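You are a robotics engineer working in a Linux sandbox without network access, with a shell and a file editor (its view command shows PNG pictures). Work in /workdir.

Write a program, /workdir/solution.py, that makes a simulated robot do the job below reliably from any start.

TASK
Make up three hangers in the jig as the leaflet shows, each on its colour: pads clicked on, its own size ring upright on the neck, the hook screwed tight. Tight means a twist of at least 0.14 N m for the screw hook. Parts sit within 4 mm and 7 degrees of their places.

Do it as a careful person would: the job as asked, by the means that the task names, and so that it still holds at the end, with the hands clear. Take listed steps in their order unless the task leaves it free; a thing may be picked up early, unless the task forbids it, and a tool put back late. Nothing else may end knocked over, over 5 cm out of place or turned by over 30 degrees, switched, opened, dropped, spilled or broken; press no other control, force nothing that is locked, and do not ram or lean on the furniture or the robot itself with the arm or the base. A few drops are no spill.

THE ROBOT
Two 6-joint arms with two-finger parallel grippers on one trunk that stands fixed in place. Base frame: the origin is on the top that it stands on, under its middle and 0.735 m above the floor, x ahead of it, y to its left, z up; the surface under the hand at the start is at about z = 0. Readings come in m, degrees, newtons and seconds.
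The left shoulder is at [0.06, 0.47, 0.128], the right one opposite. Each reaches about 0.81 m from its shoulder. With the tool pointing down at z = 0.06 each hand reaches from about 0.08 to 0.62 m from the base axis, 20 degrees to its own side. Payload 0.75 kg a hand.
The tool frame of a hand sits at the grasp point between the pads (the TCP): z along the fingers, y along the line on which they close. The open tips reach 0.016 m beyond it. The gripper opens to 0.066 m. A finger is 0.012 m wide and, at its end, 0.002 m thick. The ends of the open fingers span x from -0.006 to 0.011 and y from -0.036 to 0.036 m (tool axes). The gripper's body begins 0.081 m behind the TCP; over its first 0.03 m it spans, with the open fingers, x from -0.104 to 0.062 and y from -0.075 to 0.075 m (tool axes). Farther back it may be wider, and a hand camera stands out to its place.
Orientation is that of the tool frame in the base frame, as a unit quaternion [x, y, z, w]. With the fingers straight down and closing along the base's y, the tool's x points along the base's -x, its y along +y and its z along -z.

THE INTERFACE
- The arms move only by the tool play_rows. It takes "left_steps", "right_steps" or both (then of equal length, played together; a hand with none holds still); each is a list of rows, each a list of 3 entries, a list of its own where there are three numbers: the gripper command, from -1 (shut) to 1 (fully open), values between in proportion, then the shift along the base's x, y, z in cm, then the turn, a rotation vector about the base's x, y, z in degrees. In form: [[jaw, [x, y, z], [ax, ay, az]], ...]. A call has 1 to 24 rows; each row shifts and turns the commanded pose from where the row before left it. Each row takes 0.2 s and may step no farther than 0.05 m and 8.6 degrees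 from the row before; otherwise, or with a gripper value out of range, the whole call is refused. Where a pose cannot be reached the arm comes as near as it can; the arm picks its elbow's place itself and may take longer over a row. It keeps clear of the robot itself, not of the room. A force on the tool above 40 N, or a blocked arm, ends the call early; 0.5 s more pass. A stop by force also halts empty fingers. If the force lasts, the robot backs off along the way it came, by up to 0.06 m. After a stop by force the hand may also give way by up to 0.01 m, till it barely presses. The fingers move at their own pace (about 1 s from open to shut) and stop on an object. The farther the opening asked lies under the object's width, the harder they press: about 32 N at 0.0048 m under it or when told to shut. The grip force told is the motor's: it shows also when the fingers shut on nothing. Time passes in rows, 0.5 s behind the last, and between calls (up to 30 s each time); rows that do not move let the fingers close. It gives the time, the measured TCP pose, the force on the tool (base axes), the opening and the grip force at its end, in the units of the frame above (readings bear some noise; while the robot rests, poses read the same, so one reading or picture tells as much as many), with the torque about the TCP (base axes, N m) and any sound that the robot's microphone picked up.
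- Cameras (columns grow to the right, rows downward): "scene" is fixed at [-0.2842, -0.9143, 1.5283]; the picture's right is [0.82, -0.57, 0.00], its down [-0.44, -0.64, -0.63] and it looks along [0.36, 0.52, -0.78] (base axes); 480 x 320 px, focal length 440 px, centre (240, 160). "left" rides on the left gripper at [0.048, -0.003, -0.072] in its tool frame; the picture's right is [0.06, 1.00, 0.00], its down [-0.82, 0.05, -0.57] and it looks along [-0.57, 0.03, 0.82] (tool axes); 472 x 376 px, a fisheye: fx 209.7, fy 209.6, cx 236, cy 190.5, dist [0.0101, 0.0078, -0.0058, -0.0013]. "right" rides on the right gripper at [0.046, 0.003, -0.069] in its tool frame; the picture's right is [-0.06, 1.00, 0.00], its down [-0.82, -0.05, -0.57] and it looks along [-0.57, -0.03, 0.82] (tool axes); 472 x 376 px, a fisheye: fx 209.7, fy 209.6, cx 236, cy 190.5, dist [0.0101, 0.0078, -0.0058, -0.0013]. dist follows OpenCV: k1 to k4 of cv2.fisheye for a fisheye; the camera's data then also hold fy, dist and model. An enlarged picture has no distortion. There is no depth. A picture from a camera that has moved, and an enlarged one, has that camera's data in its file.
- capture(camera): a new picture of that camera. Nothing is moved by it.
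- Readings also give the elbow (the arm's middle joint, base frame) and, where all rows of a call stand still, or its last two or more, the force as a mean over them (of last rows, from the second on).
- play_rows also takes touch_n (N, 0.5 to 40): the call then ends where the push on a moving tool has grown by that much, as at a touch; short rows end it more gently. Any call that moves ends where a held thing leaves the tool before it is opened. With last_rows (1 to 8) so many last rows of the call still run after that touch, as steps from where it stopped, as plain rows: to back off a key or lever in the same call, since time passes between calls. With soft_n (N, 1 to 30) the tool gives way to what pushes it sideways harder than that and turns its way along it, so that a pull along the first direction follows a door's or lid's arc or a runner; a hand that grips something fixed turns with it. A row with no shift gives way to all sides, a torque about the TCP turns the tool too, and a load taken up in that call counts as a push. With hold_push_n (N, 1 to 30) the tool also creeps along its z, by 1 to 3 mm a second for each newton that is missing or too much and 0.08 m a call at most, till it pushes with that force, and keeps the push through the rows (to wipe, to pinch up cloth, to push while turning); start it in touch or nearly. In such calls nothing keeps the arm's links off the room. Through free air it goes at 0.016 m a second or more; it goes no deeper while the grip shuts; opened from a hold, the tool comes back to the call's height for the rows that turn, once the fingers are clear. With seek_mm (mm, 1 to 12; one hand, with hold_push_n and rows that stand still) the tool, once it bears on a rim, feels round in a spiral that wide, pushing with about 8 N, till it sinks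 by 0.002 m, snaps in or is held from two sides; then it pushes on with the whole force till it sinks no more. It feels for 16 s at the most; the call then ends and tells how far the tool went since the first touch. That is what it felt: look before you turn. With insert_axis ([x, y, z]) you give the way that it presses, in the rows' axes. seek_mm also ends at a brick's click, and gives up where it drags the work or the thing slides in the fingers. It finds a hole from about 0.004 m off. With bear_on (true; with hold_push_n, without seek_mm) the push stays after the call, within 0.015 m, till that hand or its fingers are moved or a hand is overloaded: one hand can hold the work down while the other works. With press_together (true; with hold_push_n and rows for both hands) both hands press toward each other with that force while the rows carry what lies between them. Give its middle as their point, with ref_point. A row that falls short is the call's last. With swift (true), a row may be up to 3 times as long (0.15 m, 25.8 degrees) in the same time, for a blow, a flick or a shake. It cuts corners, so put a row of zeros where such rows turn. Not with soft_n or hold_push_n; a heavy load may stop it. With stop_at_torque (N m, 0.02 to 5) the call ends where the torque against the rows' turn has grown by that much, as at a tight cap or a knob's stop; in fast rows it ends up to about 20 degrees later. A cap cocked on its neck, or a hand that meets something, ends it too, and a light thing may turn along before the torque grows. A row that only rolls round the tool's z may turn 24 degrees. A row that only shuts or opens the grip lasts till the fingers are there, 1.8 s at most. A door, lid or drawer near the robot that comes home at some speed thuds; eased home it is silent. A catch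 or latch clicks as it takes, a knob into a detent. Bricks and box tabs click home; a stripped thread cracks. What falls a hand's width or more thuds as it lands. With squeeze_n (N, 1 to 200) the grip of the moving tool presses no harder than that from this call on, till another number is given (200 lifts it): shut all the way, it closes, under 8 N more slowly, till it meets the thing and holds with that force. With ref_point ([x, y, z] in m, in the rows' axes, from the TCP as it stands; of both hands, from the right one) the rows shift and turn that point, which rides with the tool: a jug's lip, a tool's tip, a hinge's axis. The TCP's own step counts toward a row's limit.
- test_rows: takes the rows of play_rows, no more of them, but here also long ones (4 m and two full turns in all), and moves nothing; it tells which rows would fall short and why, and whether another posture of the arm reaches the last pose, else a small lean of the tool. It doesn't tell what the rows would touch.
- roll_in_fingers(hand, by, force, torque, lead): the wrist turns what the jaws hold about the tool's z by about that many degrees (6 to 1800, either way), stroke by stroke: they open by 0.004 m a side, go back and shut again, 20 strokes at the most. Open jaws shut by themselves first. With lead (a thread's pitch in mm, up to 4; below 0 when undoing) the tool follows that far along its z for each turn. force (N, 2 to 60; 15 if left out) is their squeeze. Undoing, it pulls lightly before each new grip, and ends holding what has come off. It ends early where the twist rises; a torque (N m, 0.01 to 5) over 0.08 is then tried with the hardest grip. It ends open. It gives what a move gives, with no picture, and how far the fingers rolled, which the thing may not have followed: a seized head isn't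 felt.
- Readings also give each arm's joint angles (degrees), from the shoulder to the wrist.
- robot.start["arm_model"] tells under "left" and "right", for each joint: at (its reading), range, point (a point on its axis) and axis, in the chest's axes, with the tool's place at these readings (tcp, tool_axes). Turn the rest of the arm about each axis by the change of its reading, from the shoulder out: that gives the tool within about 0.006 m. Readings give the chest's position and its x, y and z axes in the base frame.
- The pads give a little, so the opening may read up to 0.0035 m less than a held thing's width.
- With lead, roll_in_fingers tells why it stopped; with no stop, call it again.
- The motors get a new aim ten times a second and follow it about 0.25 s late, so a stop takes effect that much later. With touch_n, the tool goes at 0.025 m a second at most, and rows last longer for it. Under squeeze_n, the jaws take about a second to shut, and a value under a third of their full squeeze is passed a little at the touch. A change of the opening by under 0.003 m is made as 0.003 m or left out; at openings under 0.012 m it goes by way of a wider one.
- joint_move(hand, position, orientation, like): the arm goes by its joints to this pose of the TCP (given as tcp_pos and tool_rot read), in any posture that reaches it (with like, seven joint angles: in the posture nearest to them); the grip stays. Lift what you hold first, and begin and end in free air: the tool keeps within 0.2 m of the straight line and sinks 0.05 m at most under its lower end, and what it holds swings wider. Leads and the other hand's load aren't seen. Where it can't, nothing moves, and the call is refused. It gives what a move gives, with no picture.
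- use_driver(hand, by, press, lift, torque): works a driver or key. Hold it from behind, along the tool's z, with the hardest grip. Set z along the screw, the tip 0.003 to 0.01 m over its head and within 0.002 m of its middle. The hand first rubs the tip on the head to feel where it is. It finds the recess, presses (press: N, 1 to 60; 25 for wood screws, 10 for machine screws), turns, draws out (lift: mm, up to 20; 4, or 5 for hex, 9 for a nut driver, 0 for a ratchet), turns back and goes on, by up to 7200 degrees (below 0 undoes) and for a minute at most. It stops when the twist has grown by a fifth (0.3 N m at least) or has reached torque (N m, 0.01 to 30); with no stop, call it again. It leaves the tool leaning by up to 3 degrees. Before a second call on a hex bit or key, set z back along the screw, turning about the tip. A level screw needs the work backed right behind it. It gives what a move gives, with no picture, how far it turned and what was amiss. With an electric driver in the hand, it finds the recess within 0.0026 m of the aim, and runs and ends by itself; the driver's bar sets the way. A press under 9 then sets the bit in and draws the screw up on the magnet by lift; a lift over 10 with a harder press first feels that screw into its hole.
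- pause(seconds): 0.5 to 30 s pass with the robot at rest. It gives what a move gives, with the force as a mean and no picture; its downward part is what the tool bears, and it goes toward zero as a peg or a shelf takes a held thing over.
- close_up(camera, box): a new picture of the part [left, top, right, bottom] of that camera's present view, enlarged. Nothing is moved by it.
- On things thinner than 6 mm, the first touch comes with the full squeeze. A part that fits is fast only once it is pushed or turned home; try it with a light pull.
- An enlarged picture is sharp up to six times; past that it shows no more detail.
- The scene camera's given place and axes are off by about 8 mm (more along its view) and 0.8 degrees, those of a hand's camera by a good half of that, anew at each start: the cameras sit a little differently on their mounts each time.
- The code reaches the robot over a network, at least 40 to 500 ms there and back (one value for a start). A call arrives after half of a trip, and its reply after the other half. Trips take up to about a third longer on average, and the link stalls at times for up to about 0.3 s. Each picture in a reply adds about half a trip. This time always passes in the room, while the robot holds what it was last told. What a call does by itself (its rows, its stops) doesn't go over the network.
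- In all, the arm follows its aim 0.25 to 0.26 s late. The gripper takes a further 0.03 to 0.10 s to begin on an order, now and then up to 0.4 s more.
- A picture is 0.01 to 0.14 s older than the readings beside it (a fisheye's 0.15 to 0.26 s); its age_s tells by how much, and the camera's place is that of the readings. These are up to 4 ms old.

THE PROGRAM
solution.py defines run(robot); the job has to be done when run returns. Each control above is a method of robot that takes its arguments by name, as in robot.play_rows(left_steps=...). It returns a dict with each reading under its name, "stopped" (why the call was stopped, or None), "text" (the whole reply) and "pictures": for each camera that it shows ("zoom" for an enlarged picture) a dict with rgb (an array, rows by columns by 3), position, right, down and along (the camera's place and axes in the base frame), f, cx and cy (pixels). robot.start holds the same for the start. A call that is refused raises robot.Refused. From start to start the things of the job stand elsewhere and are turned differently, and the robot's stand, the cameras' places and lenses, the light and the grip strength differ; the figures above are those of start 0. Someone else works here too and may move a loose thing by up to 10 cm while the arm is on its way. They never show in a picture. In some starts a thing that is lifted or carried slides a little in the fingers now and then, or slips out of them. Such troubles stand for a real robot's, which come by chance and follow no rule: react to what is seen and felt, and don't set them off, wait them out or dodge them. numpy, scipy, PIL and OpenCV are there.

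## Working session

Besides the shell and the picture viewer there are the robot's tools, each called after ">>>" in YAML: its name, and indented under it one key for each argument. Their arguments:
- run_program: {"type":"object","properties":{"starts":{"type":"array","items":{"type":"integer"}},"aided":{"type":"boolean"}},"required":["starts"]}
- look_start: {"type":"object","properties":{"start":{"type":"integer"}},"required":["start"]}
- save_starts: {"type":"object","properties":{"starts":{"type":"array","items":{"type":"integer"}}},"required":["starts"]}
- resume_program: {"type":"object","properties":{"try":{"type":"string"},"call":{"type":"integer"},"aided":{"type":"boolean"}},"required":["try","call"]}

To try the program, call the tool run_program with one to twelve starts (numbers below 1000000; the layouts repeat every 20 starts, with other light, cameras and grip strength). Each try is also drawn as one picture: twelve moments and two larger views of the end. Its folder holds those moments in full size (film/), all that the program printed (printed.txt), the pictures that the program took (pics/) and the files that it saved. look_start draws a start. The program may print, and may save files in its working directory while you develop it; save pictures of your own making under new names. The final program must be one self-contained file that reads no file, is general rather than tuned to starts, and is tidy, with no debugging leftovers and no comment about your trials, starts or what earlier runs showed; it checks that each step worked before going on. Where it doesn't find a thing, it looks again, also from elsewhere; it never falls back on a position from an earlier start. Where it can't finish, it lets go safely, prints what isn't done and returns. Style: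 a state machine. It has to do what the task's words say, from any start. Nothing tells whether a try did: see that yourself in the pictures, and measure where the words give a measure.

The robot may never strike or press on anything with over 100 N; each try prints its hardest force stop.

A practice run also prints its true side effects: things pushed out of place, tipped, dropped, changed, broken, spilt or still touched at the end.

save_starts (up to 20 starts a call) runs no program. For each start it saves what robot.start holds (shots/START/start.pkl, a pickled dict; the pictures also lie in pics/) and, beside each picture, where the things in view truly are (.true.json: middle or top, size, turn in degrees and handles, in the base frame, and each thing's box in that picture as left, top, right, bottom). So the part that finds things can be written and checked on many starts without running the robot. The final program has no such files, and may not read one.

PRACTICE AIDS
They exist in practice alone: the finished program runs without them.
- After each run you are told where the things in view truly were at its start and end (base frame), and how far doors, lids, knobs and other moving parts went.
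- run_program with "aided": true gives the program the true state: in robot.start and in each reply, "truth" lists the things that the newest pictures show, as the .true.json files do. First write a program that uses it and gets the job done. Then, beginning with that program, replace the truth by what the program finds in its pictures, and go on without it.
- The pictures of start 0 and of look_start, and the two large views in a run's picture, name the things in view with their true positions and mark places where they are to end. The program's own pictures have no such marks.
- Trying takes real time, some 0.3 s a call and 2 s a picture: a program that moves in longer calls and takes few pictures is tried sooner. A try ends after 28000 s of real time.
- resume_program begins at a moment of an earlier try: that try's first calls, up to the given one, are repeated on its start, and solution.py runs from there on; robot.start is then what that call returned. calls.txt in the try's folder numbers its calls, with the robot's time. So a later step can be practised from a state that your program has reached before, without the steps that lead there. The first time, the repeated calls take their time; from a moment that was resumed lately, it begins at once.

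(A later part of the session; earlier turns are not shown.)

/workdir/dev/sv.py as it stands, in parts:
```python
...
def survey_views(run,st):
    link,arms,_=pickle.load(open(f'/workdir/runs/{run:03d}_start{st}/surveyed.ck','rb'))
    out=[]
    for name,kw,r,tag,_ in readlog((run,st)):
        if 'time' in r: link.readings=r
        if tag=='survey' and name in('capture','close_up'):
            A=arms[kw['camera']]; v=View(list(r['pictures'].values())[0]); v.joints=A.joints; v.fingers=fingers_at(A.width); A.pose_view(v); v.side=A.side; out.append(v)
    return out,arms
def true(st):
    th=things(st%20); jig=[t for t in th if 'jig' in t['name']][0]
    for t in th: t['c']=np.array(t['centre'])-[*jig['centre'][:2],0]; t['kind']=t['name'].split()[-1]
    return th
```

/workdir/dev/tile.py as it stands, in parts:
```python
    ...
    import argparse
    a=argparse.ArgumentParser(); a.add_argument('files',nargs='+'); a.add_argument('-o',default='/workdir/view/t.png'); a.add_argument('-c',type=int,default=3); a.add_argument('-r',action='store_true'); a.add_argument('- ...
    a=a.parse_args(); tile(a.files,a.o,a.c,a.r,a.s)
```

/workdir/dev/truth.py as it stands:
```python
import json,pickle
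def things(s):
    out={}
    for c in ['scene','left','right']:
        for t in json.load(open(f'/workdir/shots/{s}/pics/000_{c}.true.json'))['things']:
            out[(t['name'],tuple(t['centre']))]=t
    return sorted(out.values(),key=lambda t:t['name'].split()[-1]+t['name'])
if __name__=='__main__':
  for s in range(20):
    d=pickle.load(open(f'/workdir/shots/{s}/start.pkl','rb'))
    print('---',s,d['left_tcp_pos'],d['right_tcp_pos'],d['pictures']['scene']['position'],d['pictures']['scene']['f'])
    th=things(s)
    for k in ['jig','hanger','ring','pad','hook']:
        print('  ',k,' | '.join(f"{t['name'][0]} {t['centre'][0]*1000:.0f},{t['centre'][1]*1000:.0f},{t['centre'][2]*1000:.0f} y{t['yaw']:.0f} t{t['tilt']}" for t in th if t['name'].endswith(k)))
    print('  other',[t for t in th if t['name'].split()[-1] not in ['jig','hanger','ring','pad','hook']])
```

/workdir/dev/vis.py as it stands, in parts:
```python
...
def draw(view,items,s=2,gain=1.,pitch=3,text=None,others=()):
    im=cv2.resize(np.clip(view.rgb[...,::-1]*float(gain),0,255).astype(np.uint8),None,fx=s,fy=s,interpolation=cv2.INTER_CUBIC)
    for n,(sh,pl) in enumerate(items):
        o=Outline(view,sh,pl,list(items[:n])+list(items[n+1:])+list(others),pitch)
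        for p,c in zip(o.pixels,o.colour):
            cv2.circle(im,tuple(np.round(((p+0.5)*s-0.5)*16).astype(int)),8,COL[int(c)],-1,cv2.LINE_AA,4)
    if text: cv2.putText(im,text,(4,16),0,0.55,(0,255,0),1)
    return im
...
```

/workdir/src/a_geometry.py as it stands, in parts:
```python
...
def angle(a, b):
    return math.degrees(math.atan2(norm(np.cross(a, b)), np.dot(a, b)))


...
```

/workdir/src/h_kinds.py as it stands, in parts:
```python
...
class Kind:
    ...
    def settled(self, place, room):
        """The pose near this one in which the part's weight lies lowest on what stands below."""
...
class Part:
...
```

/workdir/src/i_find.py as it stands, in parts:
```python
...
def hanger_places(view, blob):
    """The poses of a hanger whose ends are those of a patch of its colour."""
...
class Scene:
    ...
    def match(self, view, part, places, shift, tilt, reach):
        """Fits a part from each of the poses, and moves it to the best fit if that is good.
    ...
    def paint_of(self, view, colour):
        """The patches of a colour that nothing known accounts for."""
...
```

```bash
cd /workdir; cat solution.py; cat dev/exp.py dev/h_plan.py dev/boot.py dev/lib.py dev/sv.py dev/t25.py dev/vis.py
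```

```text
import sys; sys.path.insert(0,'/workdir/dev')
from exp import *
def viewpoint(A,room,spot,dist,slant=0):
    cams=[]
    for tau in (0,12,24,36):
        for az in range(0,360,30) if tau else [0]:
            for roll in range(0,360,20):
                R=turn(turn(Z*az)@X*tau)@turn(Z*roll)@turn(X*180)
                cams.append((pose(spot,R)@pose(-Z*dist)@spin(X*-8),tau))
    T=np.array([c for c,_ in cams])@inv(A.mount); tau=np.array([t for _,t in cams])
    j=A.kinematics.joints(T)
    cost=abs(tau-slant)/10+np.abs(j-A.joints).max(1)/150+3/(1+leeway(j).clip(0)/2)
    cost[(leeway(j)<2)|~A.clear(room,j,WIDE,.02)]=np.inf
    k=np.argmin(cost); print('view',spot,cost[k],tau[k],j[k]); return j[k]
def run(robot):
    rb,link,arms=boot(robot); L,R=arms['left'],arms['right']
    keep('cal',link,arms,[])
    room=Room([],FIXED); room.heights=np.maximum(room.heights,.11)
    for A,spots in ((L,((0,300),(0,60))),(R,((-80,-120),(80,-120),(80,-340),(-80,-340)))):
        for s in spots:
            spot=np.array([*s,11])*MM
            A.travel(room,viewpoint(A,room,spot,.28))
            rb.tag='survey'
            v=A.look(); print(A.take_bearings(v))
            link.call('close_up',camera=A.side,box=[116,40,356,280])
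            rb.tag=''
        A.travel(room,park(A))
    keep('surveyed',link,arms,[])
from boot import *
from h_plan import *
from truth import things
import cv2
from vis import draw
KINDS={'hanger':HANGER_KIND,'pad':PAD_KIND,'ring':RING_KIND,'hook':HOOK_KIND}
CN={'yellow':YELLOW,'red':RED,'blue':BLUE}
def seed(st):
    th=things(st%20); jig=[t for t in th if 'jig' in t['name']][0]; parts=[]
    for t in th:
        k=t['name'].split()[-1]
        if k not in KINDS: continue
        c=np.array(t['centre'])-[*jig['centre'][:2],0]; K=KINDS[k]
        R=turn(Z*t['yaw'])@(turn(X*96) if k=='hook' and t['tilt']>45 else np.eye(3))
        p=Part(K,CN.get(t['name'].split()[0],ANY),pose(c,R)@pose(-K.middle)); p.tilt=t['tilt']; parts.append(p)
    return parts
FIXED=Room([(BENCH,np.eye(4)),(SURROUNDINGS,np.eye(4))])
def room_of(parts,*skip): return Room([(p.shape,p.place) for p in parts if p not in skip],FIXED)
N=[0]
def snap(view,items,name,others=()):
    N[0]+=1; cv2.imwrite(f'v{N[0]:02d}_{name}.png',draw(view,items,1,200/np.percentile(view.rgb,98),pitch=6,text=name,others=others))
def fmt(T): return '%s %s'%(np.round(T[:3,3]*1e3,1),np.round(turn_of(T),1))
def items(parts,*skip): return [(p.shape,p.place) for p in parts if p not in skip]
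def fit_part(views,part,spread,reaches,others):
    mid=pose(part.kind.middle)
    f=Fit(views,[(part.shape,inv(mid))],part.place@mid,np.array(spread,float),reaches,others)
    part.place=f.pivot@inv(mid); return f
def sight(arm,parts,part,name):
    v=arm.look(); ok=arm.take_bearings(v,items(parts))
    if part.kind is not HANGER_KIND: v=arm.look(put(part.place,part.kind.hull))
    f=fit_part([v],part,[.003]*3+[3]*3,(20,10,5,3),items(parts,part))
    snap(v,[(part.shape,part.place)],name); print(name,ok,'share %.2f'%f.share,f.count,fmt(part.place))
def goto(arm,room,tool,load=None):
    arm.travel(room,arm.kinematics.joints(tool),load)
def choose(arm,parts,part,goals,extra=0):
    K=part.kind; room=room_of(parts,part)
    a=strain(arm,room,part.place@K.grips,K.widths[0])+K.costs+extra
    b=strain(arm,room,goals[:,None]@K.grips,K.widths[0])
    tot=a+b; i,j=np.unravel_index(np.argmin(tot),tot.shape); print('choice',tot[i,j],a[j],i,j)
    assert np.isfinite(tot[i,j])
    return goals[i],K.grips[j],K.widths[j]
def pick(arm,parts,part,grip,width,name):
    arm.opening=min(width+0.014,WIDE)
    goto(arm,room_of(parts),backed(part.place@grip,APPROACH+.01))
    sight(arm,parts,part,name+'_pre')
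    T=part.place@grip
    arm.slide(backed(T,.012)); arm.slide(T,step=.004); print(' off',fmt(inv(T)@arm.tool))
    w=arm.grip(0); w=arm.grip(max(w-.0052,0)); part.held=inv(arm.tool)@part.place; print(' width',w,arm.reading('finger_force'))
    arm.slide(lifted(arm.tool,.035)); inhand(arm,parts,part,name+'_held')
def inhand(arm,parts,part,name):
    part.place=arm.tool@part.held
    v=arm.look() if part.kind is HANGER_KIND else arm.look(put(part.place,part.kind.hull))
    f=fit_part([v],part,[.002]*3+[4]*3,(16,8,4,3),[])
    new=inv(arm.tool)@part.place; print(name,'share %.2f'%f.share,f.count,'change',fmt(inv(part.held)@new),'w',arm.width); part.held=new
    snap(v,[(part.shape,part.place)],name); return v
def hover(arm,parts,part,goal,height):
    goto(arm,room_of(parts,part),lifted(goal,height)@inv(part.held),put(part.held,part.kind.points)); part.place=arm.tool@part.held
    v=arm.look(); print(' bearings',arm.take_bearings(v,items(parts))); part.place=arm.tool@part.held; return v
def state(arm,part,goal,tag=''):
    r=arm.link.readings
    print('  ',tag,fmt(inv(goal)@arm.tool@part.held),'F',arm.reading('ft_force'),'T',arm.reading('wrist_torque'),'w',arm.width,r['stopped'] or '',extra(r))
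def extra(r):
    return [x[:260] for x in r['text'].splitlines() if not x.startswith(('left_','right_','chest','time:','left joints','right joints','stops so far','picture','truth'))]
def let_go(arm,part,width):
    arm.grip(width+0.012); part.place=arm.tool@part.held; arm.slide(backed(arm.tool,.04)); arm.anchor()
def hanger_seat(c): return pose((PATCHES[c]*PITCH*MM,0,PLATE_TOP*MM),turn(Z*90))
def keep(name,link,arms,parts): save(name,link,arms,[(p.kind.name,p.colour,p.place,getattr(p,'held',None)) for p in parts])
def restore(robot,path,n):
    rb,link,arms,ps=load(robot,'/workdir/runs/'+path+'.ck'); rb.n=n; parts=[]
    for k,c,pl,h in ps: parts.append(Part(KINDS[k],c,pl)); parts[-1].held=h
    return rb,link,arms,parts
def near(parts,K,x,y): return min([p for p in parts if p.kind is K],key=lambda p:norm(p.centre[:2]-np.array([x,y])*MM))
def of(parts,K,c): return [p for p in parts if p.kind is K and p.colour==c][0]
def pad_seat(h,end):
    T=h.place@pose((PEG_AT*MM,0,(ARM_TOP-CHANNEL_TOP)*MM))
    return T if T[1,3]*end>0 else h.place@pose((-PEG_AT*MM,0,(ARM_TOP-CHANNEL_TOP)*MM))
def do_hanger(L,parts,c):
    h=of(parts,HANGER_KIND,c)
    goal,grip,w=choose(L,parts,h,hanger_seat(c)@h.kind.twins)
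    pick(L,parts,h,grip,w,'hanger')
    hover(L,parts,h,goal,.03); inhand(L,parts,h,'hanger_over')
    T=goal@inv(h.held)
    L.slide(lifted(T,.016)); L.settle(lifted(T,.016),TIP); state(L,h,goal,'over')
    L.slide(lifted(T,-.003),step=.004); state(L,h,goal,'down')
    let_go(L,h,w); h.place=goal; sight(L,parts,h,'hanger_done')
E6=np.eye(6)
def crown(A,p,depth=.008,q3=55):
    """postures with the slot of the fingers over the top of the loop"""
    top=put(p.place,Z*(LOOP_AT+LOOP_RADIUS)*MM); out=unit((top-A.kinematics.shoulder[:3,3])*[1,1,0])
    for lean in range(0,45,2):
        z=turn(np.cross(out,Z)*lean)@-Z; res=[]
        for s in (1,-1):
            y=unit(np.cross(z,s*p.place[:3,0])); Rm=np.column_stack([np.cross(y,z),y,z])
            T=pose(top-Rm@(Z*(.016-depth)),Rm); res.append((A.kinematics.joints(T),T))
        if res[0][0][2]>q3: break
    j,T=min(res,key=lambda r:r[0][5]); return T,j,lean
def lower(A,target,point,tol=.0015,within=.0008):
    for k in range(6):
        e=put(A.tool,point)[2]-target[2]
        if e<tol: break
        A.shift(-Z*e*(.7 if k==0 else 1))
    A.point_at(target,point,within,3)
def watch(A,parts,spot,dist=.11,elev=(5,15,25),az=range(-180,180,15)):
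    room=room_of(parts); best=None
    for e in elev:
        for a in az:
            d=turn(Z*a)@turn(Y*e)@X; x=unit(np.cross(d,Z))
            for s in (1,-1):
                cam=pose(spot-d*dist,np.column_stack([s*x,np.cross(d,s*x),d]))@spin(X*-20); T=cam@inv(A.mount); j=A.kinematics.joints(T)
                if leeway(j)>5 and A.clear(room,j,WIDE,.01):
                    c=e-leeway(j)*.3
                    if best is None or c<best[0]: best=(c,j,e,a,s)
    return best
from g_setup import *  # DEV


# ---------------------------------------------------------------------------------------------
# Ways to hold each kind of part, and the choice among them
# ---------------------------------------------------------------------------------------------

TIP = np.array([3.5, 0, 16]) * MM
APPROACH = 0.03


def pinches(point, closing, leans, width, cost=0.0, depth=0.0, along=-Z):
    """Grips that close along a line through a point, the fingers leaning about that line.

    The fingertips go past the point by depth. Each grip is (tool pose, width, cost).
    """
    grips = []
    for side, lean in itertools.product((1, -1), leans):
        fingers = turn(closing * lean) @ along
        rotation = np.column_stack([np.cross(side * closing, fingers), side * closing, fingers])
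        grips.append((pose(np.multiply(point, MM) - rotation @ (TIP - Z * depth * MM), rotation), width * MM, cost))
    return grips


class Kind:
    """What parts of one sort have in common.

    poses lists how such a part can rest on a level top; twins are the turns that leave it as good as it was.
    """

    def __init__(self, name, shapes, grips, poses, twins):
        self.name, self.shapes, self.poses = name, shapes, poses
        self.twins = np.array([spin(Z * yaw) for yaw in twins])
        self.grips, self.widths, self.costs = map(np.array, zip(*grips))
        shape = next(iter(shapes.values()))
        corners = np.vstack([lump.points for lump in shape.lumps])
        self.middle = (corners.min(0) + corners.max(0)) / 2
        self.hull = Lump(corners).points
        points = shape.samples[:, :3]
        self.points = points[np.unique(np.floor(points / (5 * MM)), axis=0, return_index=True)[1]]


def lying(rotation, height):
    return pose(Z * height * MM, turn(rotation))


HANGER_KIND = Kind(
    "hanger", HANGERS,
    [*pinches((27, 0, 51), Y, range(-20, 41, 10), 11.7), *pinches((-27, 0, 51), Y, range(-40, 21, 10), 11.7)],
    [np.eye(4)], (0, 180))
PAD_KIND = Kind(
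    "pad", {ANY: PAD},
    [*pinches((0, 0, 4.5), Y, range(-40, 41, 10), 33.6), *pinches((0, 0, 8), Y, range(-40, 41, 10), 33.6, 1.5),
     *pinches((0, 0, 5.5), Y, (*range(-180, -49, 15), *range(60, 180, 15)), 33.6, 2)],
    [np.eye(4)], (0, 180))
RING_KIND = Kind(
    "ring", RINGS,
    [grip for yaw in range(0, 180, 15) for grip in
     pinches((0, 0, RING_TOP / 2), turn(Z * yaw) @ Y, range(-180, 180, 15), 27, depth=2.5)],
    [np.eye(4)], range(0, 360, 360))
HOOK_KIND = Kind(
    "hook", {ANY: HOOK},
    [*pinches((0, 0, 1.5), X, (*range(-135, -44, 15), *range(45, 136, 15)), 20, depth=3)],
    [lying(X * 96, 9.95), lying(X * -96, 9.95)], range(0, 360, 15))


class Part:
    def __init__(self, kind, colour, place):
        self.kind, self.colour, self.place = kind, colour, place
        self.shape = kind.shapes[colour]

    @property
    def centre(self):
        return put(self.place, self.kind.middle)


def lifted(poses, height):
    return pose(Z * height) @ poses


def backed(tools, distance):
    return tools @ pose(-Z * distance)


def strain(arm, room, tools, width):
    """How ill each tool pose suits the arm for taking or leaving a thing that wide; inf where it cannot."""
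    flat = tools.reshape(-1, 4, 4)
    costs = np.full(len(flat), np.inf)
    chosen = np.flatnonzero(flat[:, 2, 2] < -0.1)
    ways = np.stack([flat[chosen], backed(flat[chosen], APPROACH), lifted(flat[chosen], APPROACH)])
    joints = arm.kinematics.joints(ways)
    room_to_move = leeway(joints).min(0)
    for first in range(0, len(chosen), 4000):
        batch = first + np.flatnonzero(room_to_move[first:first + 4000] > 1)
        for way, margin, under in ((0, 1 * MM, 0), (1, 3 * MM, 2 * MM), (2, 3 * MM, 2 * MM)):
            batch = batch[arm.clear(room, joints[way, batch], width + 7 * MM, margin, under)]
        roomy = arm.clear(room, joints[0, batch], width + 14 * MM, 4 * MM, 0)
        lean = np.degrees(np.arccos(-flat[chosen[batch], 2, 2].clip(-1, 1)))
        stretch = (62 - joints[:, batch, 2].min(0)).clip(0)
        costs[chosen[batch]] = (lean / 35) ** 2 + 2 * ~roomy + 4 / (1 + room_to_move[batch] / 2) + (stretch / 8) ** 2
    return costs.reshape(tools.shape[:-2])
import sys,pickle,os,time; sys.path[:0]=['/workdir/dev','/workdir/src']
from g_setup import *
from lib import Log
np.set_printoptions(suppress=True,linewidth=200,precision=2)
def boot(robot):
    rb=Log(robot); link=Link(rb); arms={s:Arm(link,s) for s in ('left','right')}
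    for a in arms.values(): calibrate_camera(a)
    for a in arms.values():
        a.views=calibrate_joints(a); a.follow([park(a)])
    return rb,link,arms
def save(name,link,*state):
    rb=link.robot; link.robot=None
    pickle.dump((link,*state),open(name+'.ck','wb')); link.robot=rb; print('checkpoint',name,'call',rb.n)
def load(robot,path):
    st=pickle.load(open(path,'rb')); st[0].robot=Log(robot); return (st[0].robot,*st)
def truth(link):
    """things in the jig's frame, gathered over all replies"""
    return link.readings.get('truth')
"""Development helpers: logging robot wrapper and simple motion."""
import pickle, os, math, time
import numpy as np
from scipy.spatial.transform import Rotation as Rot
DOWN=np.array([[-1.,0,0],[0,1,0],[0,0,-1]])
def Rz(d): return Rot.from_euler('z',d,degrees=True).as_matrix()
def Ry(d): return Rot.from_euler('y',d,degrees=True).as_matrix()
def Rx(d): return Rot.from_euler('x',d,degrees=True).as_matrix()
def rv(R): return Rot.from_matrix(R).as_rotvec(degrees=True)
def ex(v): return Rot.from_rotvec(v,degrees=True).as_matrix()
def tool(yaw=0,pitch=0,roll=0):
    """pitch>0 leans the fingers away from the camera side (forward at yaw 0)."""
    return Rz(yaw)@Ry(-pitch)@Rx(roll)@DOWN
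class Log:
    def __init__(s,robot):
        s.robot=robot; s.start=robot.start; s.Refused=robot.Refused; s.n=0; s.last=dict(robot.start)
        s.f=open('log.pkl','wb'); s.tag=''
        pickle.dump(('start',{},robot.start,'',time.time()),s.f)
    def __getattr__(s,name):
        def call(**kw):
            r=getattr(s.robot,name)(**kw); s.n+=1
            if 'time' in r: s.last=r
            pickle.dump((name,kw,r,s.tag,time.time()),s.f); s.f.flush()
            return r
        return call
def readlog(run):
    import glob
    p=glob.glob(f'/workdir/runs/{run:03d}_*/log.pkl')[0] if isinstance(run,int) else f'/workdir/runs/{run[0]:03d}_start{run[1]}/log.pkl' if isinstance(run,tuple) else run
    out=[]
    with open(p,'rb') as f:
        while True:
            try: out.append(pickle.load(f))
            except (EOFError,pickle.UnpicklingError): break
    return out
class Arm:
    def __init__(s,rb,side):
        s.rb=rb; s.side=side; s.p,s.R=s.meas(); s.jaw=1.0
    def meas(s):
        r=s.rb.last
        return np.array(r[s.side+'_tcp_pos']),Rot.from_quat(r[s.side+'_tool_rot']).as_matrix()
    def get(s,k): return s.rb.last[s.side+'_'+k]
    def go(s,p=None,R=None,jaw=None,step=0.035,astep=7.,still=0,**kw):
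        p=s.p if p is None else np.array(p,float); R=s.R if R is None else R
        if jaw is not None: s.jaw=jaw
        d=p-s.p; a=rv(R@s.R.T)
        n=max(1,int(math.ceil(max(np.linalg.norm(d)/step,np.linalg.norm(a)/astep))))
        rows=[[s.jaw,list(map(float,d*100/n)),list(map(float,a/n))]]*n+[[s.jaw,[0,0,0],[0,0,0]]]*still
        for i in range(0,len(rows),24):
            r=s.rb.play_rows(**{s.side+'_steps':rows[i:i+24]},**kw)
            if r['stopped']: break
        s.p,s.R=p,R
        if r['stopped']:
            print('stopped',s.rb.n,r['stopped']); s.p,s.R=s.meas()
        return r
    def err(s):
        p,R=s.meas(); return np.round((p-s.p)*1000,1),np.round(rv(R@s.R.T),1)
    def cap(s): return s.rb.capture(camera=s.side)['pictures'][s.side]
    def zoom(s,box): return s.rb.close_up(camera=s.side,box=[int(b) for b in box])['pictures']['zoom']
def project(pic,P):
    P=np.atleast_2d(P)-pic['position']
    c=np.stack([P@pic['right'],P@pic['down'],P@pic['along']],1)
    if pic.get('model')=='fisheye':
        r=np.hypot(c[:,0],c[:,1]); t=np.arctan2(r,c[:,2]); k=pic['dist']
        td=t*(1+k[0]*t**2+k[1]*t**4+k[2]*t**6+k[3]*t**8)
        return np.stack([pic['cx']+pic['f']*td*c[:,0]/r,pic['cy']+pic['fy']*td*c[:,1]/r],1)
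    return np.stack([pic['cx']+pic['f']*c[:,0]/c[:,2],pic['cy']+pic['f']*c[:,1]/c[:,2]],1)
UP=np.hypot(0.05955,0.3); BEND=math.degrees(math.atan2(0.05955,0.3))
LO=np.array([-175,-104,2,-175,-105,-175.]); HI=np.array([175,70,178,175,126,175.])
def sgn(side): return 1. if side=='right' else -1.
def shoulder(side): return np.array([0.06,-0.47*sgn(side),0.128])
def joints(side,r):
    q=np.delete(np.array(r[side+'_joint angles'],float),2); q[[0,3,5]]*=sgn(side); return q
def fk(side,q):
    A=Rz(q[0]); B=A@Ry(q[1]); C=B@Ry(q[2]); R=C@Rz(q[3])@Ry(q[4])@Rz(q[5])
    return shoulder(side)+B@[0.05955,0,0.3]+C@[0,0,0.3]+R@[0,0,0.1997],R
def ik(side,p,R,like=None):
    w=p-R[:,2]*0.1997-shoulder(side); r=np.hypot(w[0],w[1]); d=np.linalg.norm(w)
    c=(d*d-UP*UP-0.09)/(2*UP*0.3)
    if abs(c)>1: return None
    e=math.acos(c); q1=math.degrees(math.atan2(w[1],w[0]))
    q2=math.degrees(math.atan2(r,w[2])-math.atan2(0.3*math.sin(e),UP+0.3*c))-BEND; q3=math.degrees(e)+BEND
    M=(Rz(q1)@Ry(q2+q3)).T@R
    q5=math.degrees(math.acos(np.clip(M[2,2],-1,1)))
    return np.array([q1,q2,q3,math.degrees(math.atan2(M[1,2],M[0,2])),q5,math.degrees(math.atan2(M[2,1],-M[2,0]))])
def qrows(A,qs):
    rows=[]
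    for q in qs:
        p,R=fk(A.side,q); rows.append([A.jaw,list(map(float,(p-A.p)*100)),list(map(float,rv(R@A.R.T)))]); A.p,A.R=p,R
    return rows
def qplay(A,qs,**kw):
    rows=qrows(A,qs)
    for i in range(0,len(rows),24):
        r=A.rb.play_rows(**{A.side+'_steps':rows[i:i+24]},**kw)
        if r['stopped'] or 'out of reach' in r['text']: print('PROBLEM',A.rb.n,r['stopped'],[k for k in r if 'reach' in k])
    return r
def qgo(A,q,still=3,**kw):
    q0=ik(A.side,A.p,A.R); n=max(1,int(np.ceil(np.abs(q-q0).max()/5)))
    while True:
        qs=[q0+(q-q0)*k/n for k in range(n+1)]; T=[fk(A.side,x) for x in qs]
        if all(np.linalg.norm(a[0]-b[0])<0.04 and np.linalg.norm(rv(a[1]@b[1].T))<8 for a,b in zip(T,T[1:])): break
        n+=1
    return qplay(A,qs[1:]+[q]*still,**kw)
from boot import *
from i_find import *
from truth import things
from lib import readlog
from vis import draw
from tile import tile
SPOTS=np.array([(0,300),(0,60),(-80,-120),(80,-120),(80,-340),(-80,-340)])*MM
def survey_views(run,st):
    link,arms,_=pickle.load(open(f'/workdir/runs/{run:03d}_start{st}/surveyed.ck','rb'))
    out=[]
    for name,kw,r,tag,_ in readlog((run,st)):
        if 'time' in r: link.readings=r
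        if tag=='survey' and name in('capture','close_up'):
            A=arms[kw['camera']]; v=View(list(r['pictures'].values())[0]); v.joints=A.joints; v.fingers=fingers_at(A.width); A.pose_view(v); v.side=A.side; out.append(v)
    return out,arms
def true(st):
    th=things(st%20); jig=[t for t in th if 'jig' in t['name']][0]
    for t in th: t['c']=np.array(t['centre'])-[*jig['centre'][:2],0]; t['kind']=t['name'].split()[-1]
    return th
from sv import *
class Fake:
    def __init__(s,whole,zoom): s.whole,s.zoom=whole,zoom; s.view=whole
    def look(s,points=None,least=0):
        if points is None: return s.whole
        return s.zoom if s.zoom.shows(s.zoom.pixels(points)).all() else s.whole
    def take_bearings(s,*a): pass
old=Scene.match
def m(self,view,part,places,*a):
    f=old(self,view,part,places,*a); LOG.append((part.kind.name,f.share,f.count,put(f.place,part.kind.middle),view.width==view.height,draw(view,[(part.shape,f.place)],1,200/np.percentile(view.rgb,98)))); return f
Scene.match=m
for st in map(int,sys.argv[1:]):
    vs,arms=survey_views(30,st); th=true(st); sc=Scene(list(arms.values())); LOG=[]; t0=time.time()
    for k in range(6): sc.search(Fake(vs[2*k],vs[2*k+1]),np.r_[SPOTS[k],.011])
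    out=[]
    for name,share,count,c,z,im in LOG:
        d=min(norm((t['c']-c)[:2]) for t in th if t['kind']==name); out.append('%s%s %.2f/%d/%.0f'%(name[:4],'' if z else 'W',share,count,d*1e3))
    print(st,'%.0fs'%(time.time()-t0),[(k.name,c) for k,c in sc.missing()],[p.top_known for p in sc.parts if p.kind is RING_KIND],' '.join(out))
import sys,json,glob,pickle; sys.path.insert(0,'/workdir/src')
from d_parts import *
from tile import tile
from lib import readlog,joints
np.set_printoptions(suppress=True,linewidth=200,precision=2)
def loadpic(f):
    p={k:np.array(v) if isinstance(v,list) else v for k,v in json.load(open(f[:-4]+'.json')).items()}
    p['rgb']=cv2.imread(f)[...,::-1].copy(); return p
COL={METAL:(0,255,0),ANY:(255,255,255),PALE:(0,255,0),DARK:(255,0,255),WOOD:(255,255,0),RED:(255,255,0),YELLOW:(255,0,0),BLUE:(0,255,255)}
def draw(view,items,s=2,gain=1.,pitch=3,text=None,others=()):
    im=cv2.resize(np.clip(view.rgb[...,::-1]*float(gain),0,255).astype(np.uint8),None,fx=s,fy=s,interpolation=cv2.INTER_CUBIC)
    for n,(sh,pl) in enumerate(items):
        o=Outline(view,sh,pl,list(items[:n])+list(items[n+1:])+list(others),pitch)
        for p,c in zip(o.pixels,o.colour):
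            cv2.circle(im,tuple(np.round(((p+0.5)*s-0.5)*16).astype(int)),8,COL[int(c)],-1,cv2.LINE_AA,4)
    if text: cv2.putText(im,text,(4,16),0,0.55,(0,255,0),1)
    return im
def logviews(run):
    """(index, side, View, last reading) for every picture of a logged run"""
    l=readlog(run); last=l[0][2]; out=[]
    for i,(name,kw,r,tag,_) in enumerate(l):
        if 'time' in r: last=r
        for c,p in r.get('pictures',{}).items():
            side=kw.get('camera',c)
            v=View(p); v.side=side; v.reading=last; v.index=i; v.zoom=c=='zoom'; v.tag=tag; v.truth=r.get('truth')
            out.append(v)
    return out
def tcp(r,side): return pose(r[side+'_tcp_pos'],Rotation.from_quat(r[side+'_tool_rot']).as_matrix())
```

View /workdir/start0/pics/000_scene.png

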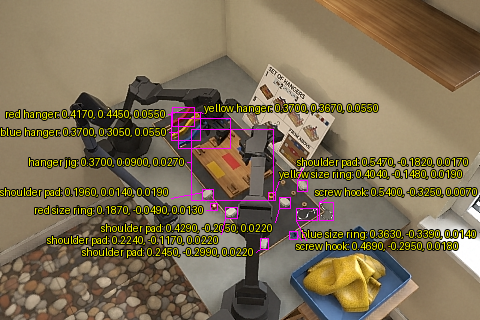

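```bash
cd /workdir/dev; cat tile.py; cat > t26.py <<'E'
from sv import *
ims=[]
for st in map(int,sys.argv[1:]):
    vs,arms=survey_views(30,st); th=true(st); sc=Scene(list(arms.values())); v=vs[0]
    items=[];s=''
    for c in PATCHES:
        bl=sc.paint_of(v,c)
        s+=' | %s '%[len(b) for b in bl[:3]]
        for b in bl[:1]:
            pl=[HANGER_KIND.settled(p,sc.ground) for p in hanger_places(v,b)]
            if pl:
                items.append((HANGERS[c],pl[0])); P=Part(HANGER_KIND,c,pl[0]); f=sc.match(v,P,pl,4*MM,8,6*MM)
                t=[t for t in th if t['name']=={RED:'red',BLUE:'blue',YELLOW:'yellow'}[c]+' hanger'][0]
                s+='%s tilt %.0f share %.2f'%(np.round((put(pl[0],Z*.044)-t['c'])*1e3),angle(pl[0][:3,2],Z),f.share)
    print(st,s)
    ims.append(draw(v,items,2,200/np.percentile(v.rgb,98),text=str(st))[:600])
cv2.imwrite('/workdir/view/t.png',np.vstack([np.hstack(ims[:2]),np.hstack(ims[2:4])]))
E
python3 t26.py 0 1 2 3 4 5 6 7 8 9
```

```text
import sys,cv2,numpy as np
def tile(files,out,cols=3,rot=False,scale=1.0,label=True):
    ims=[]
    for f in files:
        im=cv2.imread(f) if isinstance(f,str) else f
        if rot: im=im[::-1,::-1].copy()
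        if scale!=1: im=cv2.resize(im,None,fx=scale,fy=scale,interpolation=cv2.INTER_CUBIC if scale>1 else cv2.INTER_AREA)
        if label and isinstance(f,str): cv2.putText(im,f.split('/')[-1][:-4],(4,14),0,0.5,(0,255,0),1)
        ims.append(im)
    h=max(i.shape[0] for i in ims); w=max(i.shape[1] for i in ims)
    cols=min(cols,len(ims)); rows=-(-len(ims)//cols)
    o=np.zeros((rows*h,cols*w,3),np.uint8)
    for k,i in enumerate(ims): o[k//cols*h:k//cols*h+i.shape[0],k%cols*w:k%cols*w+i.shape[1]]=i
    cv2.imwrite(out,o)
if __name__=='__main__':
    import argparse
    a=argparse.ArgumentParser(); a.add_argument('files',nargs='+'); a.add_argument('-o',default='/workdir/view/t.png'); a.add_argument('-c',type=int,default=3); a.add_argument('-r',action='store_true'); a.add_argument('-s',type=float,default=1)
    a=a.parse_args(); tile(a.files,a.o,a.c,a.r,a.s)
0  | [713, 590]  | [2796] [ 2. -5. -7.] tilt 44 share 0.28 | [1738] [35.  3. -8.] tilt 44 share 0.42
1  | [569, 432]  | [3088] [ 2. -5. -5.] tilt 34 share 0.45 | [2150] [ 7.  3. -8.] tilt 44 share 0.29
2  | [683, 388, 114]  | [2979] [ 1. -5. -5.] tilt 44 share 0.32 | [1806] [37.  1. -7.] tilt 44 share 0.28
3  | [613, 470]  | [2969] [-3. -6. -8.] tilt 42 share 0.48 | [2624] [-18.   3.  -9.] tilt 44 share 0.27
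4  | [764, 389]  | [3011] [-1. -7. -9.] tilt 43 share 0.45 | [2231] [32.  3. -9.] tilt 44 share 0.28
5  | [848, 357, 240]  | [2002] [ 0.  8. -8.] tilt 44 share 0.22 | [2394] [-23.   1.  -7.] tilt 44 share 0.20
6  | [562, 409]  | [3021] [  3.  -4. -11.] tilt 45 share 0.29 | [2199] [-26.   3.  -9.] tilt 44 share 0.29
7  | [579, 558, 169]  | [3148] [ 3. -6. -8.] tilt 42 share 0.38 | [2280] [-31.   4.  -9.] tilt 44 share 0.26
8  | [717, 634]  | [1240, 1135]  | [1945] [43. -0. -5.] tilt 44 share 0.28
9  | [546, 501]  | [2580] [-0. -6. -8.] tilt 45 share 0.37 | [2531] [-7.  4. -8.] tilt 44 share 0.25
```

View /workdir/view/t.png

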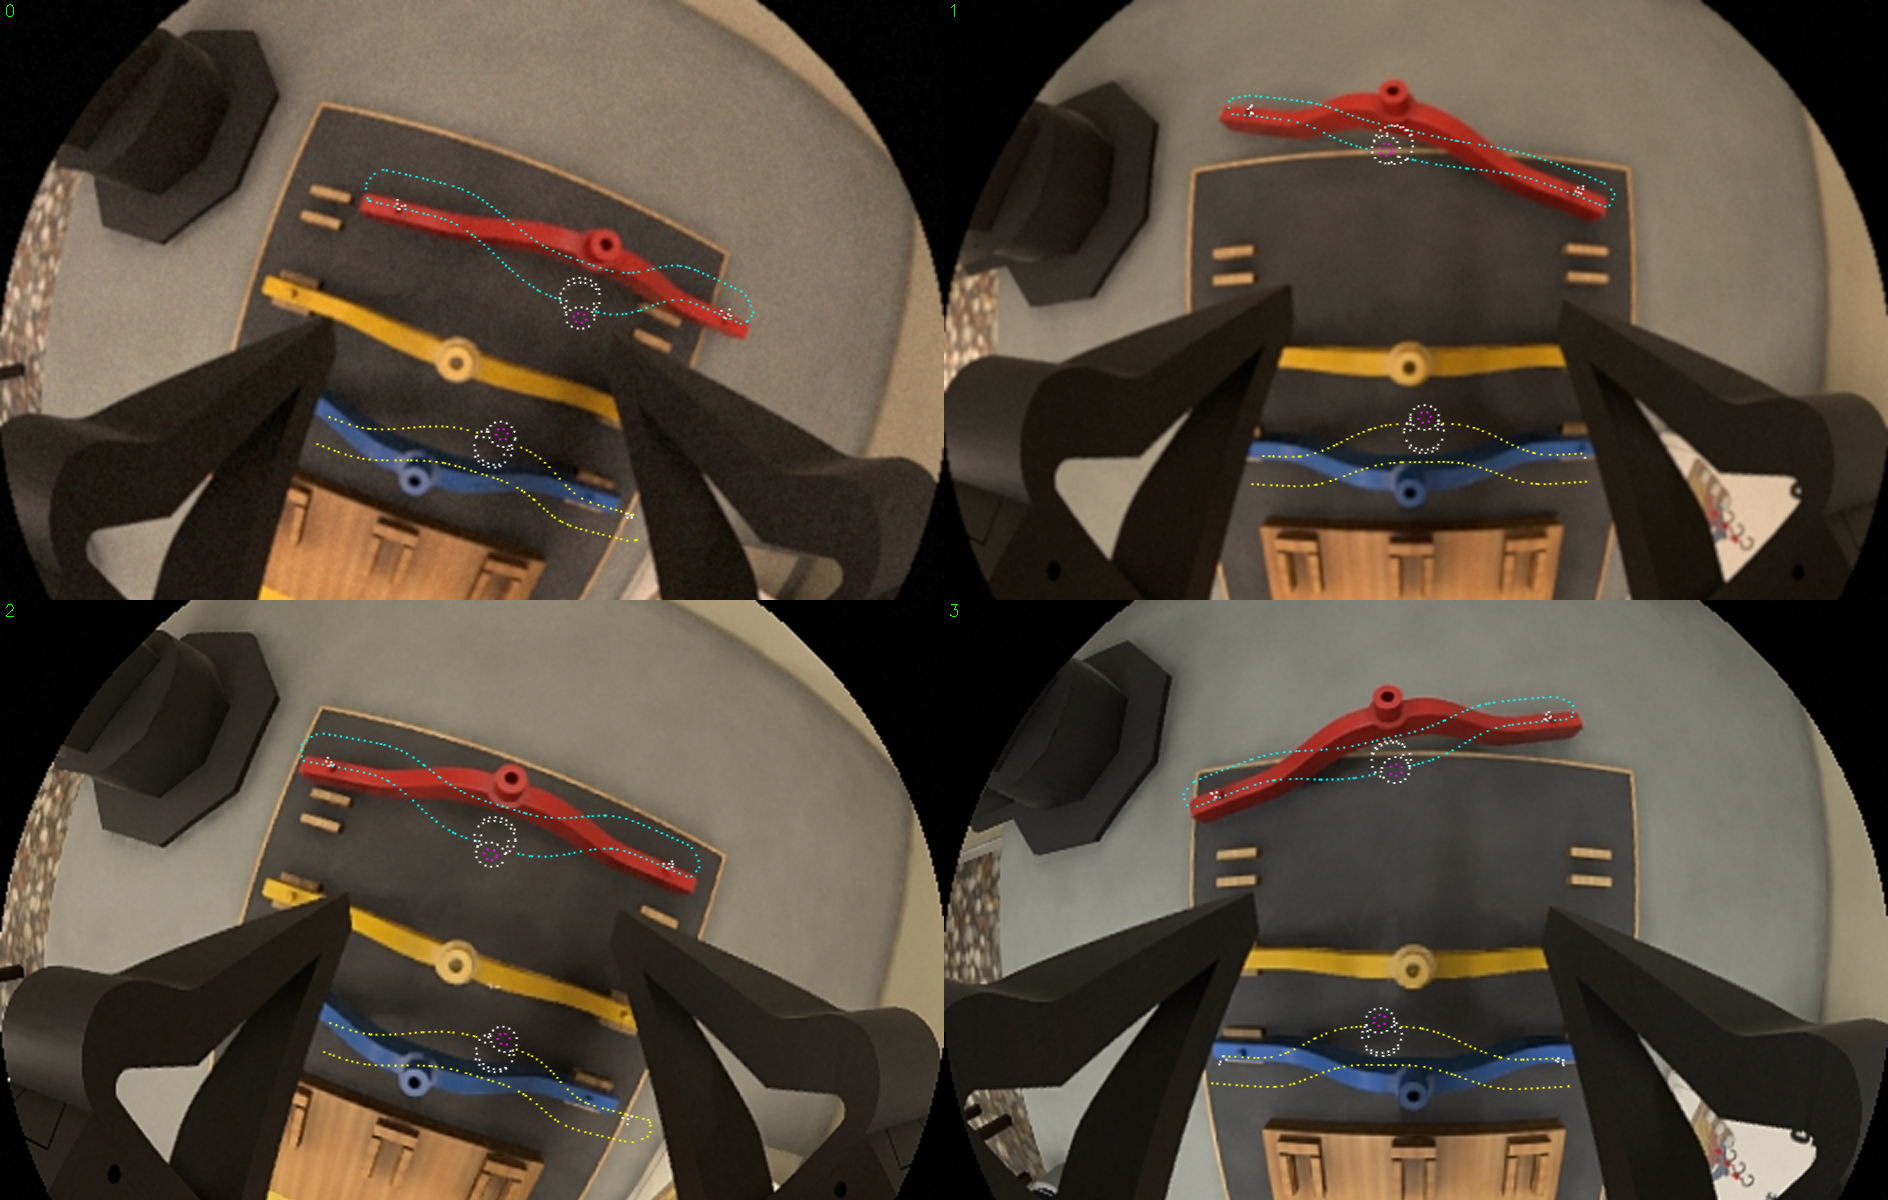

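```bash
cd /workdir/runs; ls; for r in 027 ; do cat ${r}_*/solution.py; cut -c1-230 ${r}_*/printed.txt | head -70; done
```

```text
002_start1
003_start0
004_start0
005_start8
006_start8
007_start17
007_start3
007_start8
008_start0
008_start1
008_start15
008_start19
008_start7
008_start9
009_start0
009_start7
010_start0
010_start15
010_start3
010_start7
011_start15
012_start15
013_start15
014_start15
015_start15
016_start15
017_start15
018_start15
019_start15
020_start15
021_start15
022_start0
022_start15
022_start7
022_start9
023_start15
024_start15
025_start15
026_start15
027_start15
028_start15
029_start15
030_start0
030_start1
030_start2
030_start3
030_start4
030_start5
030_start6
030_start7
030_start8
030_start9
import sys; sys.path.insert(0,'/workdir/dev')
from exp import *
def run(robot):
    rb,link,arms,parts=restore(robot,'013_start15/stands',199); L,R=arms['left'],arms['right']
    p=near(parts,HOOK_KIND,-80,0); h=of(parts,HANGER_KIND,YELLOW)
    R.anchor(); R.slide(lifted(backed(R.tool,.03),.03))
    spot=p.place[:3,3].copy(); b=watch(R,parts,spot,.21,az=range(30,150,10)); R.opening=WIDE; R.travel(room_of(parts),b[1])
    def see(name):
        v=R.look(put(p.place,p.kind.hull)); f=fit_part([v],p,[.001,.001,.002,1,1,15],(20,10,5,3),items(parts,p))
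        snap(v,[(p.shape,p.place)],name+'w'); print(name,'share %.2f'%f.share,fmt(p.place),'yaw %.1f'%heading(p.place[:3,0]))
    A=L
    T,j,lean=crown(A,p,.010,84); print(j,lean)
    A.opening=.025; pt=Z*.006; top=put(T,pt)
    goto(A,room_of(parts),lifted(T,.03))
    v=A.look(); print(A.take_bearings(v,items(parts)))
    def stroke(T,by,**kw):
        A.follow([A.kinematics.joints(lifted(T,.025))]); A.slide(T,step=.006); e=put(A.tool,pt)-put(T,pt)
        A.grip(.005); n=math.ceil(abs(by)/20); A.play([A.aim+E6[5]*by*k/n for k in range(1,n+1)],**kw)
        print('stroke',e*1e3,(put(A.tool,pt)-put(T,pt))*1e3,A.joints[5].round(1),(A.aim-A.joints)[5].round(2),A.reading('wrist_torque'),A.width,A.reading('finger_force'),extra(link.readings))
    def leave():
        A.grip(.025); A.slide(lifted(A.tool,.025)); A.anchor()
    see('before'); p.place=pose(spot,turn(Z*heading(p.place[:3,0])))
    for k in range(13):
        T,j,lean=crown(A,p,.010,84)
        stroke(T,188,stop_at_torque=.15); st=link.readings['stopped']; leave()
        p.place=p.place@spin(Z*-180); p.place[2,3]-=.0005
        if k in (0,5,10,11,12) or st: see('after%d'%k); p.place=pose([*spot[:2],p.place[2,3]],turn(Z*heading(p.place[:3,0])))
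        if st and 'torque' in st: break
    keep('turned',link,arms,parts)
[-63.82  12.5   84.41  -2.36  50.45 -80.47] 32
True
before share 0.79 [-79.9  -0.2 124.7] [-0.8 -0.2 19.4] yaw 19.4
stroke [0.52 0.11 1.  ] [ 0.26  0.59 -2.57] 104.8 0.71 [-0.19, -0.02, 0.04] 0.0057 2.6 []
after0 share 0.75 [-79.4  -0.3 124.5] [   0.3   -1.2 -157.9] yaw -157.9
stroke [-0.29  0.23  0.85] [-1.7   0.   -2.98] 102.4 0.55 [-0.13, -0.07, 0.04] 0.0055 3.0 []
stroke [-1.71 -0.15  2.26] [-0.89  0.59 -1.6 ] 102.4 0.79 [-0.19, -0.05, 0.04] 0.0055 0.6 []
stroke [-2.05  1.19  0.54] [-1.79 -0.44 -0.85] 102.0 0.71 [0.0, 0.11, 0.05] 0.0057 3.2 []
stroke [-0.44 -0.15 -0.39] [ 0.43  0.56 -4.26] 102.0 0.95 [0.02, 0.05, 0.02] 0.0057 3.0 []
stroke [-0.01  0.63  0.69] [-0.16  0.74 -2.82] 102.8 0.59 [0.16, 0.09, -0.03] 0.0055 2.9 []
after5 share 0.72 [-79.   -0.2 122. ] [-0.8 -0.3 22.1] yaw 22.1
stroke [-0.13  0.41 -0.42] [-2.04  0.63 -2.86] 102.8 0.63 [-0.03, -0.03, 0.01] 0.0057 2.4 []
stroke [-0.44  0.84 -0.92] [-0.28  0.61 -4.98] 102.5 0.45 [0.16, 0.05, 0.03] 0.0055 3.2 []
stroke [0.37 0.5  0.26] [-0.45  1.18 -3.13] 102.3 0.71 [0.07, 0.11, 0.04] 0.0057 2.8 []
stroke [-0.27  0.58  0.23] [-1.64  0.33 -3.26] 103.1 0.35 [0.12, 0.01, 0.06] 0.0057 3.2 []
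stroke [-0.2  -0.25  0.77] [ 0.2   0.19 -3.85] 103.0 0.45 [-0.15, 0.01, 0.02] 0.0057 2.8 []
after10 share 0.72 [-79.3  -0.2 119.7] [   0.4   -1.4 -157.5] yaw -157.5
stroke [-0.57 -0.01  0.58] [-4.09 -0.5  -4.47] 100.3 0.0 [0.04, 0.0, -0.01] 0.0055 0.2 ['stopped in row 10 (left hand): the torque grew by the amount asked; the commanded pose is now the measured one']
after11 share 0.72 [-79.8   0.5 119.1] [ 0.3 -0.1 24. ] yaw 24.0
checkpoint turned call 282
```

```bash
cd /workdir/runs; for r in 026 028 ; do echo "== $r"; cat ${r}_*/solution.py; cut -c1-200 ${r}_*/printed.txt | tail -32; done; grep -l pad_seat */solution.py
```

```text
== 026
import sys; sys.path.insert(0,'/workdir/dev')
from exp import *
def run(robot):
    rb,link,arms,parts=restore(robot,'013_start15/stands',199); L,R=arms['left'],arms['right']
    p=near(parts,HOOK_KIND,-80,0); h=of(parts,HANGER_KIND,YELLOW)
    R.anchor(); R.slide(lifted(backed(R.tool,.03),.03))
    spot=p.place[:3,3].copy(); b=watch(R,parts,spot,.21,az=range(30,150,10)); R.opening=WIDE; R.travel(room_of(parts),b[1])
    def see(name):
        v=R.look(put(p.place,p.kind.hull)); f=fit_part([v],p,[.001,.001,.002,1,1,15],(20,10,5,3),items(parts,p))
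        snap(v,[(p.shape,p.place)],name+'w'); print(name,'share %.2f'%f.share,fmt(p.place),'yaw %.1f'%heading(p.place[:3,0]))
    A=L
    T,j,lean=crown(A,p,.010,84); print(j,lean)
    A.opening=.025; pt=Z*.006; top=put(T,pt)
    goto(A,room_of(parts),lifted(T,.03))
    v=A.look(); print(A.take_bearings(v,items(parts)))
    def stroke(T,by,**kw):
        A.follow([A.kinematics.joints(lifted(T,.025))]); A.slide(T,step=.006); e=put(A.tool,pt)-put(T,pt)
        A.grip(.005); n=math.ceil(abs(by)/20); A.play([A.aim+E6[5]*by*k/n for k in range(1,n+1)],**kw)
        print('stroke',e*1e3,(put(A.tool,pt)-put(T,pt))*1e3,A.joints[5].round(1),(A.aim-A.joints)[5].round(2),A.reading('wrist_torque'),A.width,A.reading('finger_force'),extra(link.readings))
    def leave():
        A.grip(.025); A.slide(lifted(A.tool,.025)); A.anchor()
    stroke(T@spin(Z*180),-80); leave(); p.place=p.place@spin(Z*70); see('backed'); p.place=pose(spot,turn(Z*heading(p.place[:3,0])))
    for k in range(13):
        T,j,lean=crown(A,p,.010,84)
        stroke(T,188,stop_at_torque=.15); st=link.readings['stopped']; leave()
        p.place=p.place@spin(Z*-180); p.place[2,3]-=.0005
        if k in (0,5,10,11,12) or st: see('after%d'%k); p.place=pose([*spot[:2],p.place[2,3]],turn(Z*heading(p.place[:3,0])))
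        if st and 'torque' in st: break
    keep('turned',link,arms,parts)
[-63.82  12.5   84.41  -2.36  50.45 -80.47] 32
True
stroke [-0.2  -0.47  3.25] [13.68  6.82  0.99] 20.8 -1.02 [0.09, -0.26, -0.04] 0.0106 15.6 []
backed share 0.33 [-80.8   0.  124.7] [ 0.5  0.5 79.8] yaw 79.8
stroke [ 2.71 -0.96 11.44] [-0.35 -0.89  0.05] 50.2 0.71 [-0.16, -0.02, 0.02] 0.0042 0.0 []
after0 share 0.31 [-82.8   0.2 124.8] [  0.1   0.7 -93.5] yaw -93.5
stroke [ 2.55 -0.26 10.49] [-0.44  0.73 -0.57] 43.5 0.4 [0.17, 0.02, -0.03] 0.0059 0.0 []
stroke [3.14 0.85 5.21] [ 1.01  1.47 -2.19] 43.2 0.69 [-0.09, 0.01, 0.04] 0.0044 0.0 []
stroke [3.49 1.91 9.48] [ 0.99  1.5  -2.02] 43.5 0.38 [-0.13, 0.05, 0.02] 0.0042 0.0 []
stroke [ 3.34  2.24 10.75] [-0.2   1.73 -1.59] 42.8 0.7 [0.07, 0.12, 0.0] 0.0055 0.0 []
stroke [ 4.89  1.58 11.74] [ 0.07  1.25 -1.78] 43.7 0.2 [0.03, 0.07, 0.04] 0.0059 0.0 []
after5 share 0.27 [-82.2  -1.2 124.7] [ 0.8  0.8 84.1] yaw 84.1
stroke [ 3.82 -0.27 11.21] [-0.39  1.47 -5.19] 46.5 -0.09 [-0.03, -0.02, -0.02] 0.0048 0.0 []
stroke [ 4.25 -0.13  5.16] [ 2.64  1.71 -1.65] 46.1 -0.1 [-0.14, -0.02, 0.03] 0.0044 0.0 []
stroke [2.21 1.02 5.43] [-0.31  1.4  -2.26] 45.5 0.75 [-0.08, 0.01, 0.04] 0.0055 0.1 []
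stroke [3.3  0.39 5.99] [ 1.25  1.69 -1.86] 45.7 0.37 [0.15, 0.12, -0.01] 0.0057 0.1 []
stroke [ 4.62  0.02 12.85] [ 0.82  0.75 -0.99] 45.8 0.29 [-0.04, 0.07, -0.02] 0.0046 0.0 []
after10 share 0.27 [-83.1  -0.6 124.6] [ -0.9   0.2 -93.5] yaw -93.5
stroke [2.43 0.81 9.94] [-0.03  1.97 -1.33] 43.5 0.27 [-0.08, -0.01, 0.03] 0.0044 0.1 []
after11 share 0.17 [-80.5  -0.2 121. ] [-0.4  0.3 89.3] yaw 89.3
stroke [4.06 2.   7.78] [ 0.33  2.81 -3.43] 40.6 -0.12 [0.01, -0.02, -0.01] 0.0057 0.0 []
after12 share 0.21 [-80.6  -0.3 121. ] [  -1.3    0.1 -100.6] yaw -100.5
checkpoint turned call 295
== 028
import sys; sys.path.insert(0,'/workdir/dev')
from exp import *
def trace(A,poses,step=.003):
    path=[]; last=A.tool
    for T in poses: path+=list(A.line(last,T,step)); last=T
    return A.follow(path)
def run(robot):
    rb,link,arms,parts=restore(robot,'016_start15/ring',123); L,R=arms['left'],arms['right']
    h=of(parts,HANGER_KIND,BLUE); p=of(parts,RING_KIND,BLUE)
    top=h.place@pose(Z*(NECK_TOP+.8)*MM); yaw=spin(Z*turn_of(inv(top)@p.place)[2])
    R.aim_known=False; R.anchor()
    print(R.joints)
    def at(e,d,hh,t): return top@pose(np.array([e,d,hh])*MM,turn(Y*t))@yaw@inv(p.held)
    for th,e0 in ((10,2),(-10,-2),(16,2.5)):
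        for ex,ey in ((0,0),(1.2,0),(-1.2,0),(0,1.2),(0,-1.2),(1,2),(-1,-2),(1,-1),(-1,1),(0,0)):
            R.slide(at(ex+e0,ey,22,th))
            R.slide(at(ex+e0,ey,-3.5,th),step=.004); a=put(inv(top)@R.tool,p.held[:3,3])*1e3
            trace(R,[at(ex-e0*.6,ey,-5.5,th),at(ex-e0*.3,ey,-8,th*.4),at(ex,ey,-11,0)],.002)
            b=put(inv(top)@R.tool,p.held[:3,3])*1e3
            print(th,(ex,ey),'first',a.round(1),'end',b.round(1),'IN' if b[2]<-4 else '--',R.reading('ft_force'),R.width,link.readings['stopped'] or '')
            R.slide(lifted(R.tool,.025),step=.006); R.anchor()
        inhand(R,parts,p,'after')
        f=fit_part([R.look()],h,[.001,.001,.0003,1,.1,.3],(6,3),items(parts,h)); print('hanger',f.share,fmt(h.place))
        top=h.place@pose(Z*(NECK_TOP+.8)*MM)
[  51.31   45.69   33.29   -4.91   88.3  -160.3 ]
Traceback (most recent call last):
  File "solution.py", line 16, in run
    R.slide(at(ex+e0,ey,22,th))
    ~~~~~~~^^^^^^^^^^^^^^^^^^^^
  File "/workdir/src/f_arm.py", line 149, in slide
    raise Trouble("the way is out of reach")
f_arm.Trouble: the way is out of reach
012_start15/solution.py
```

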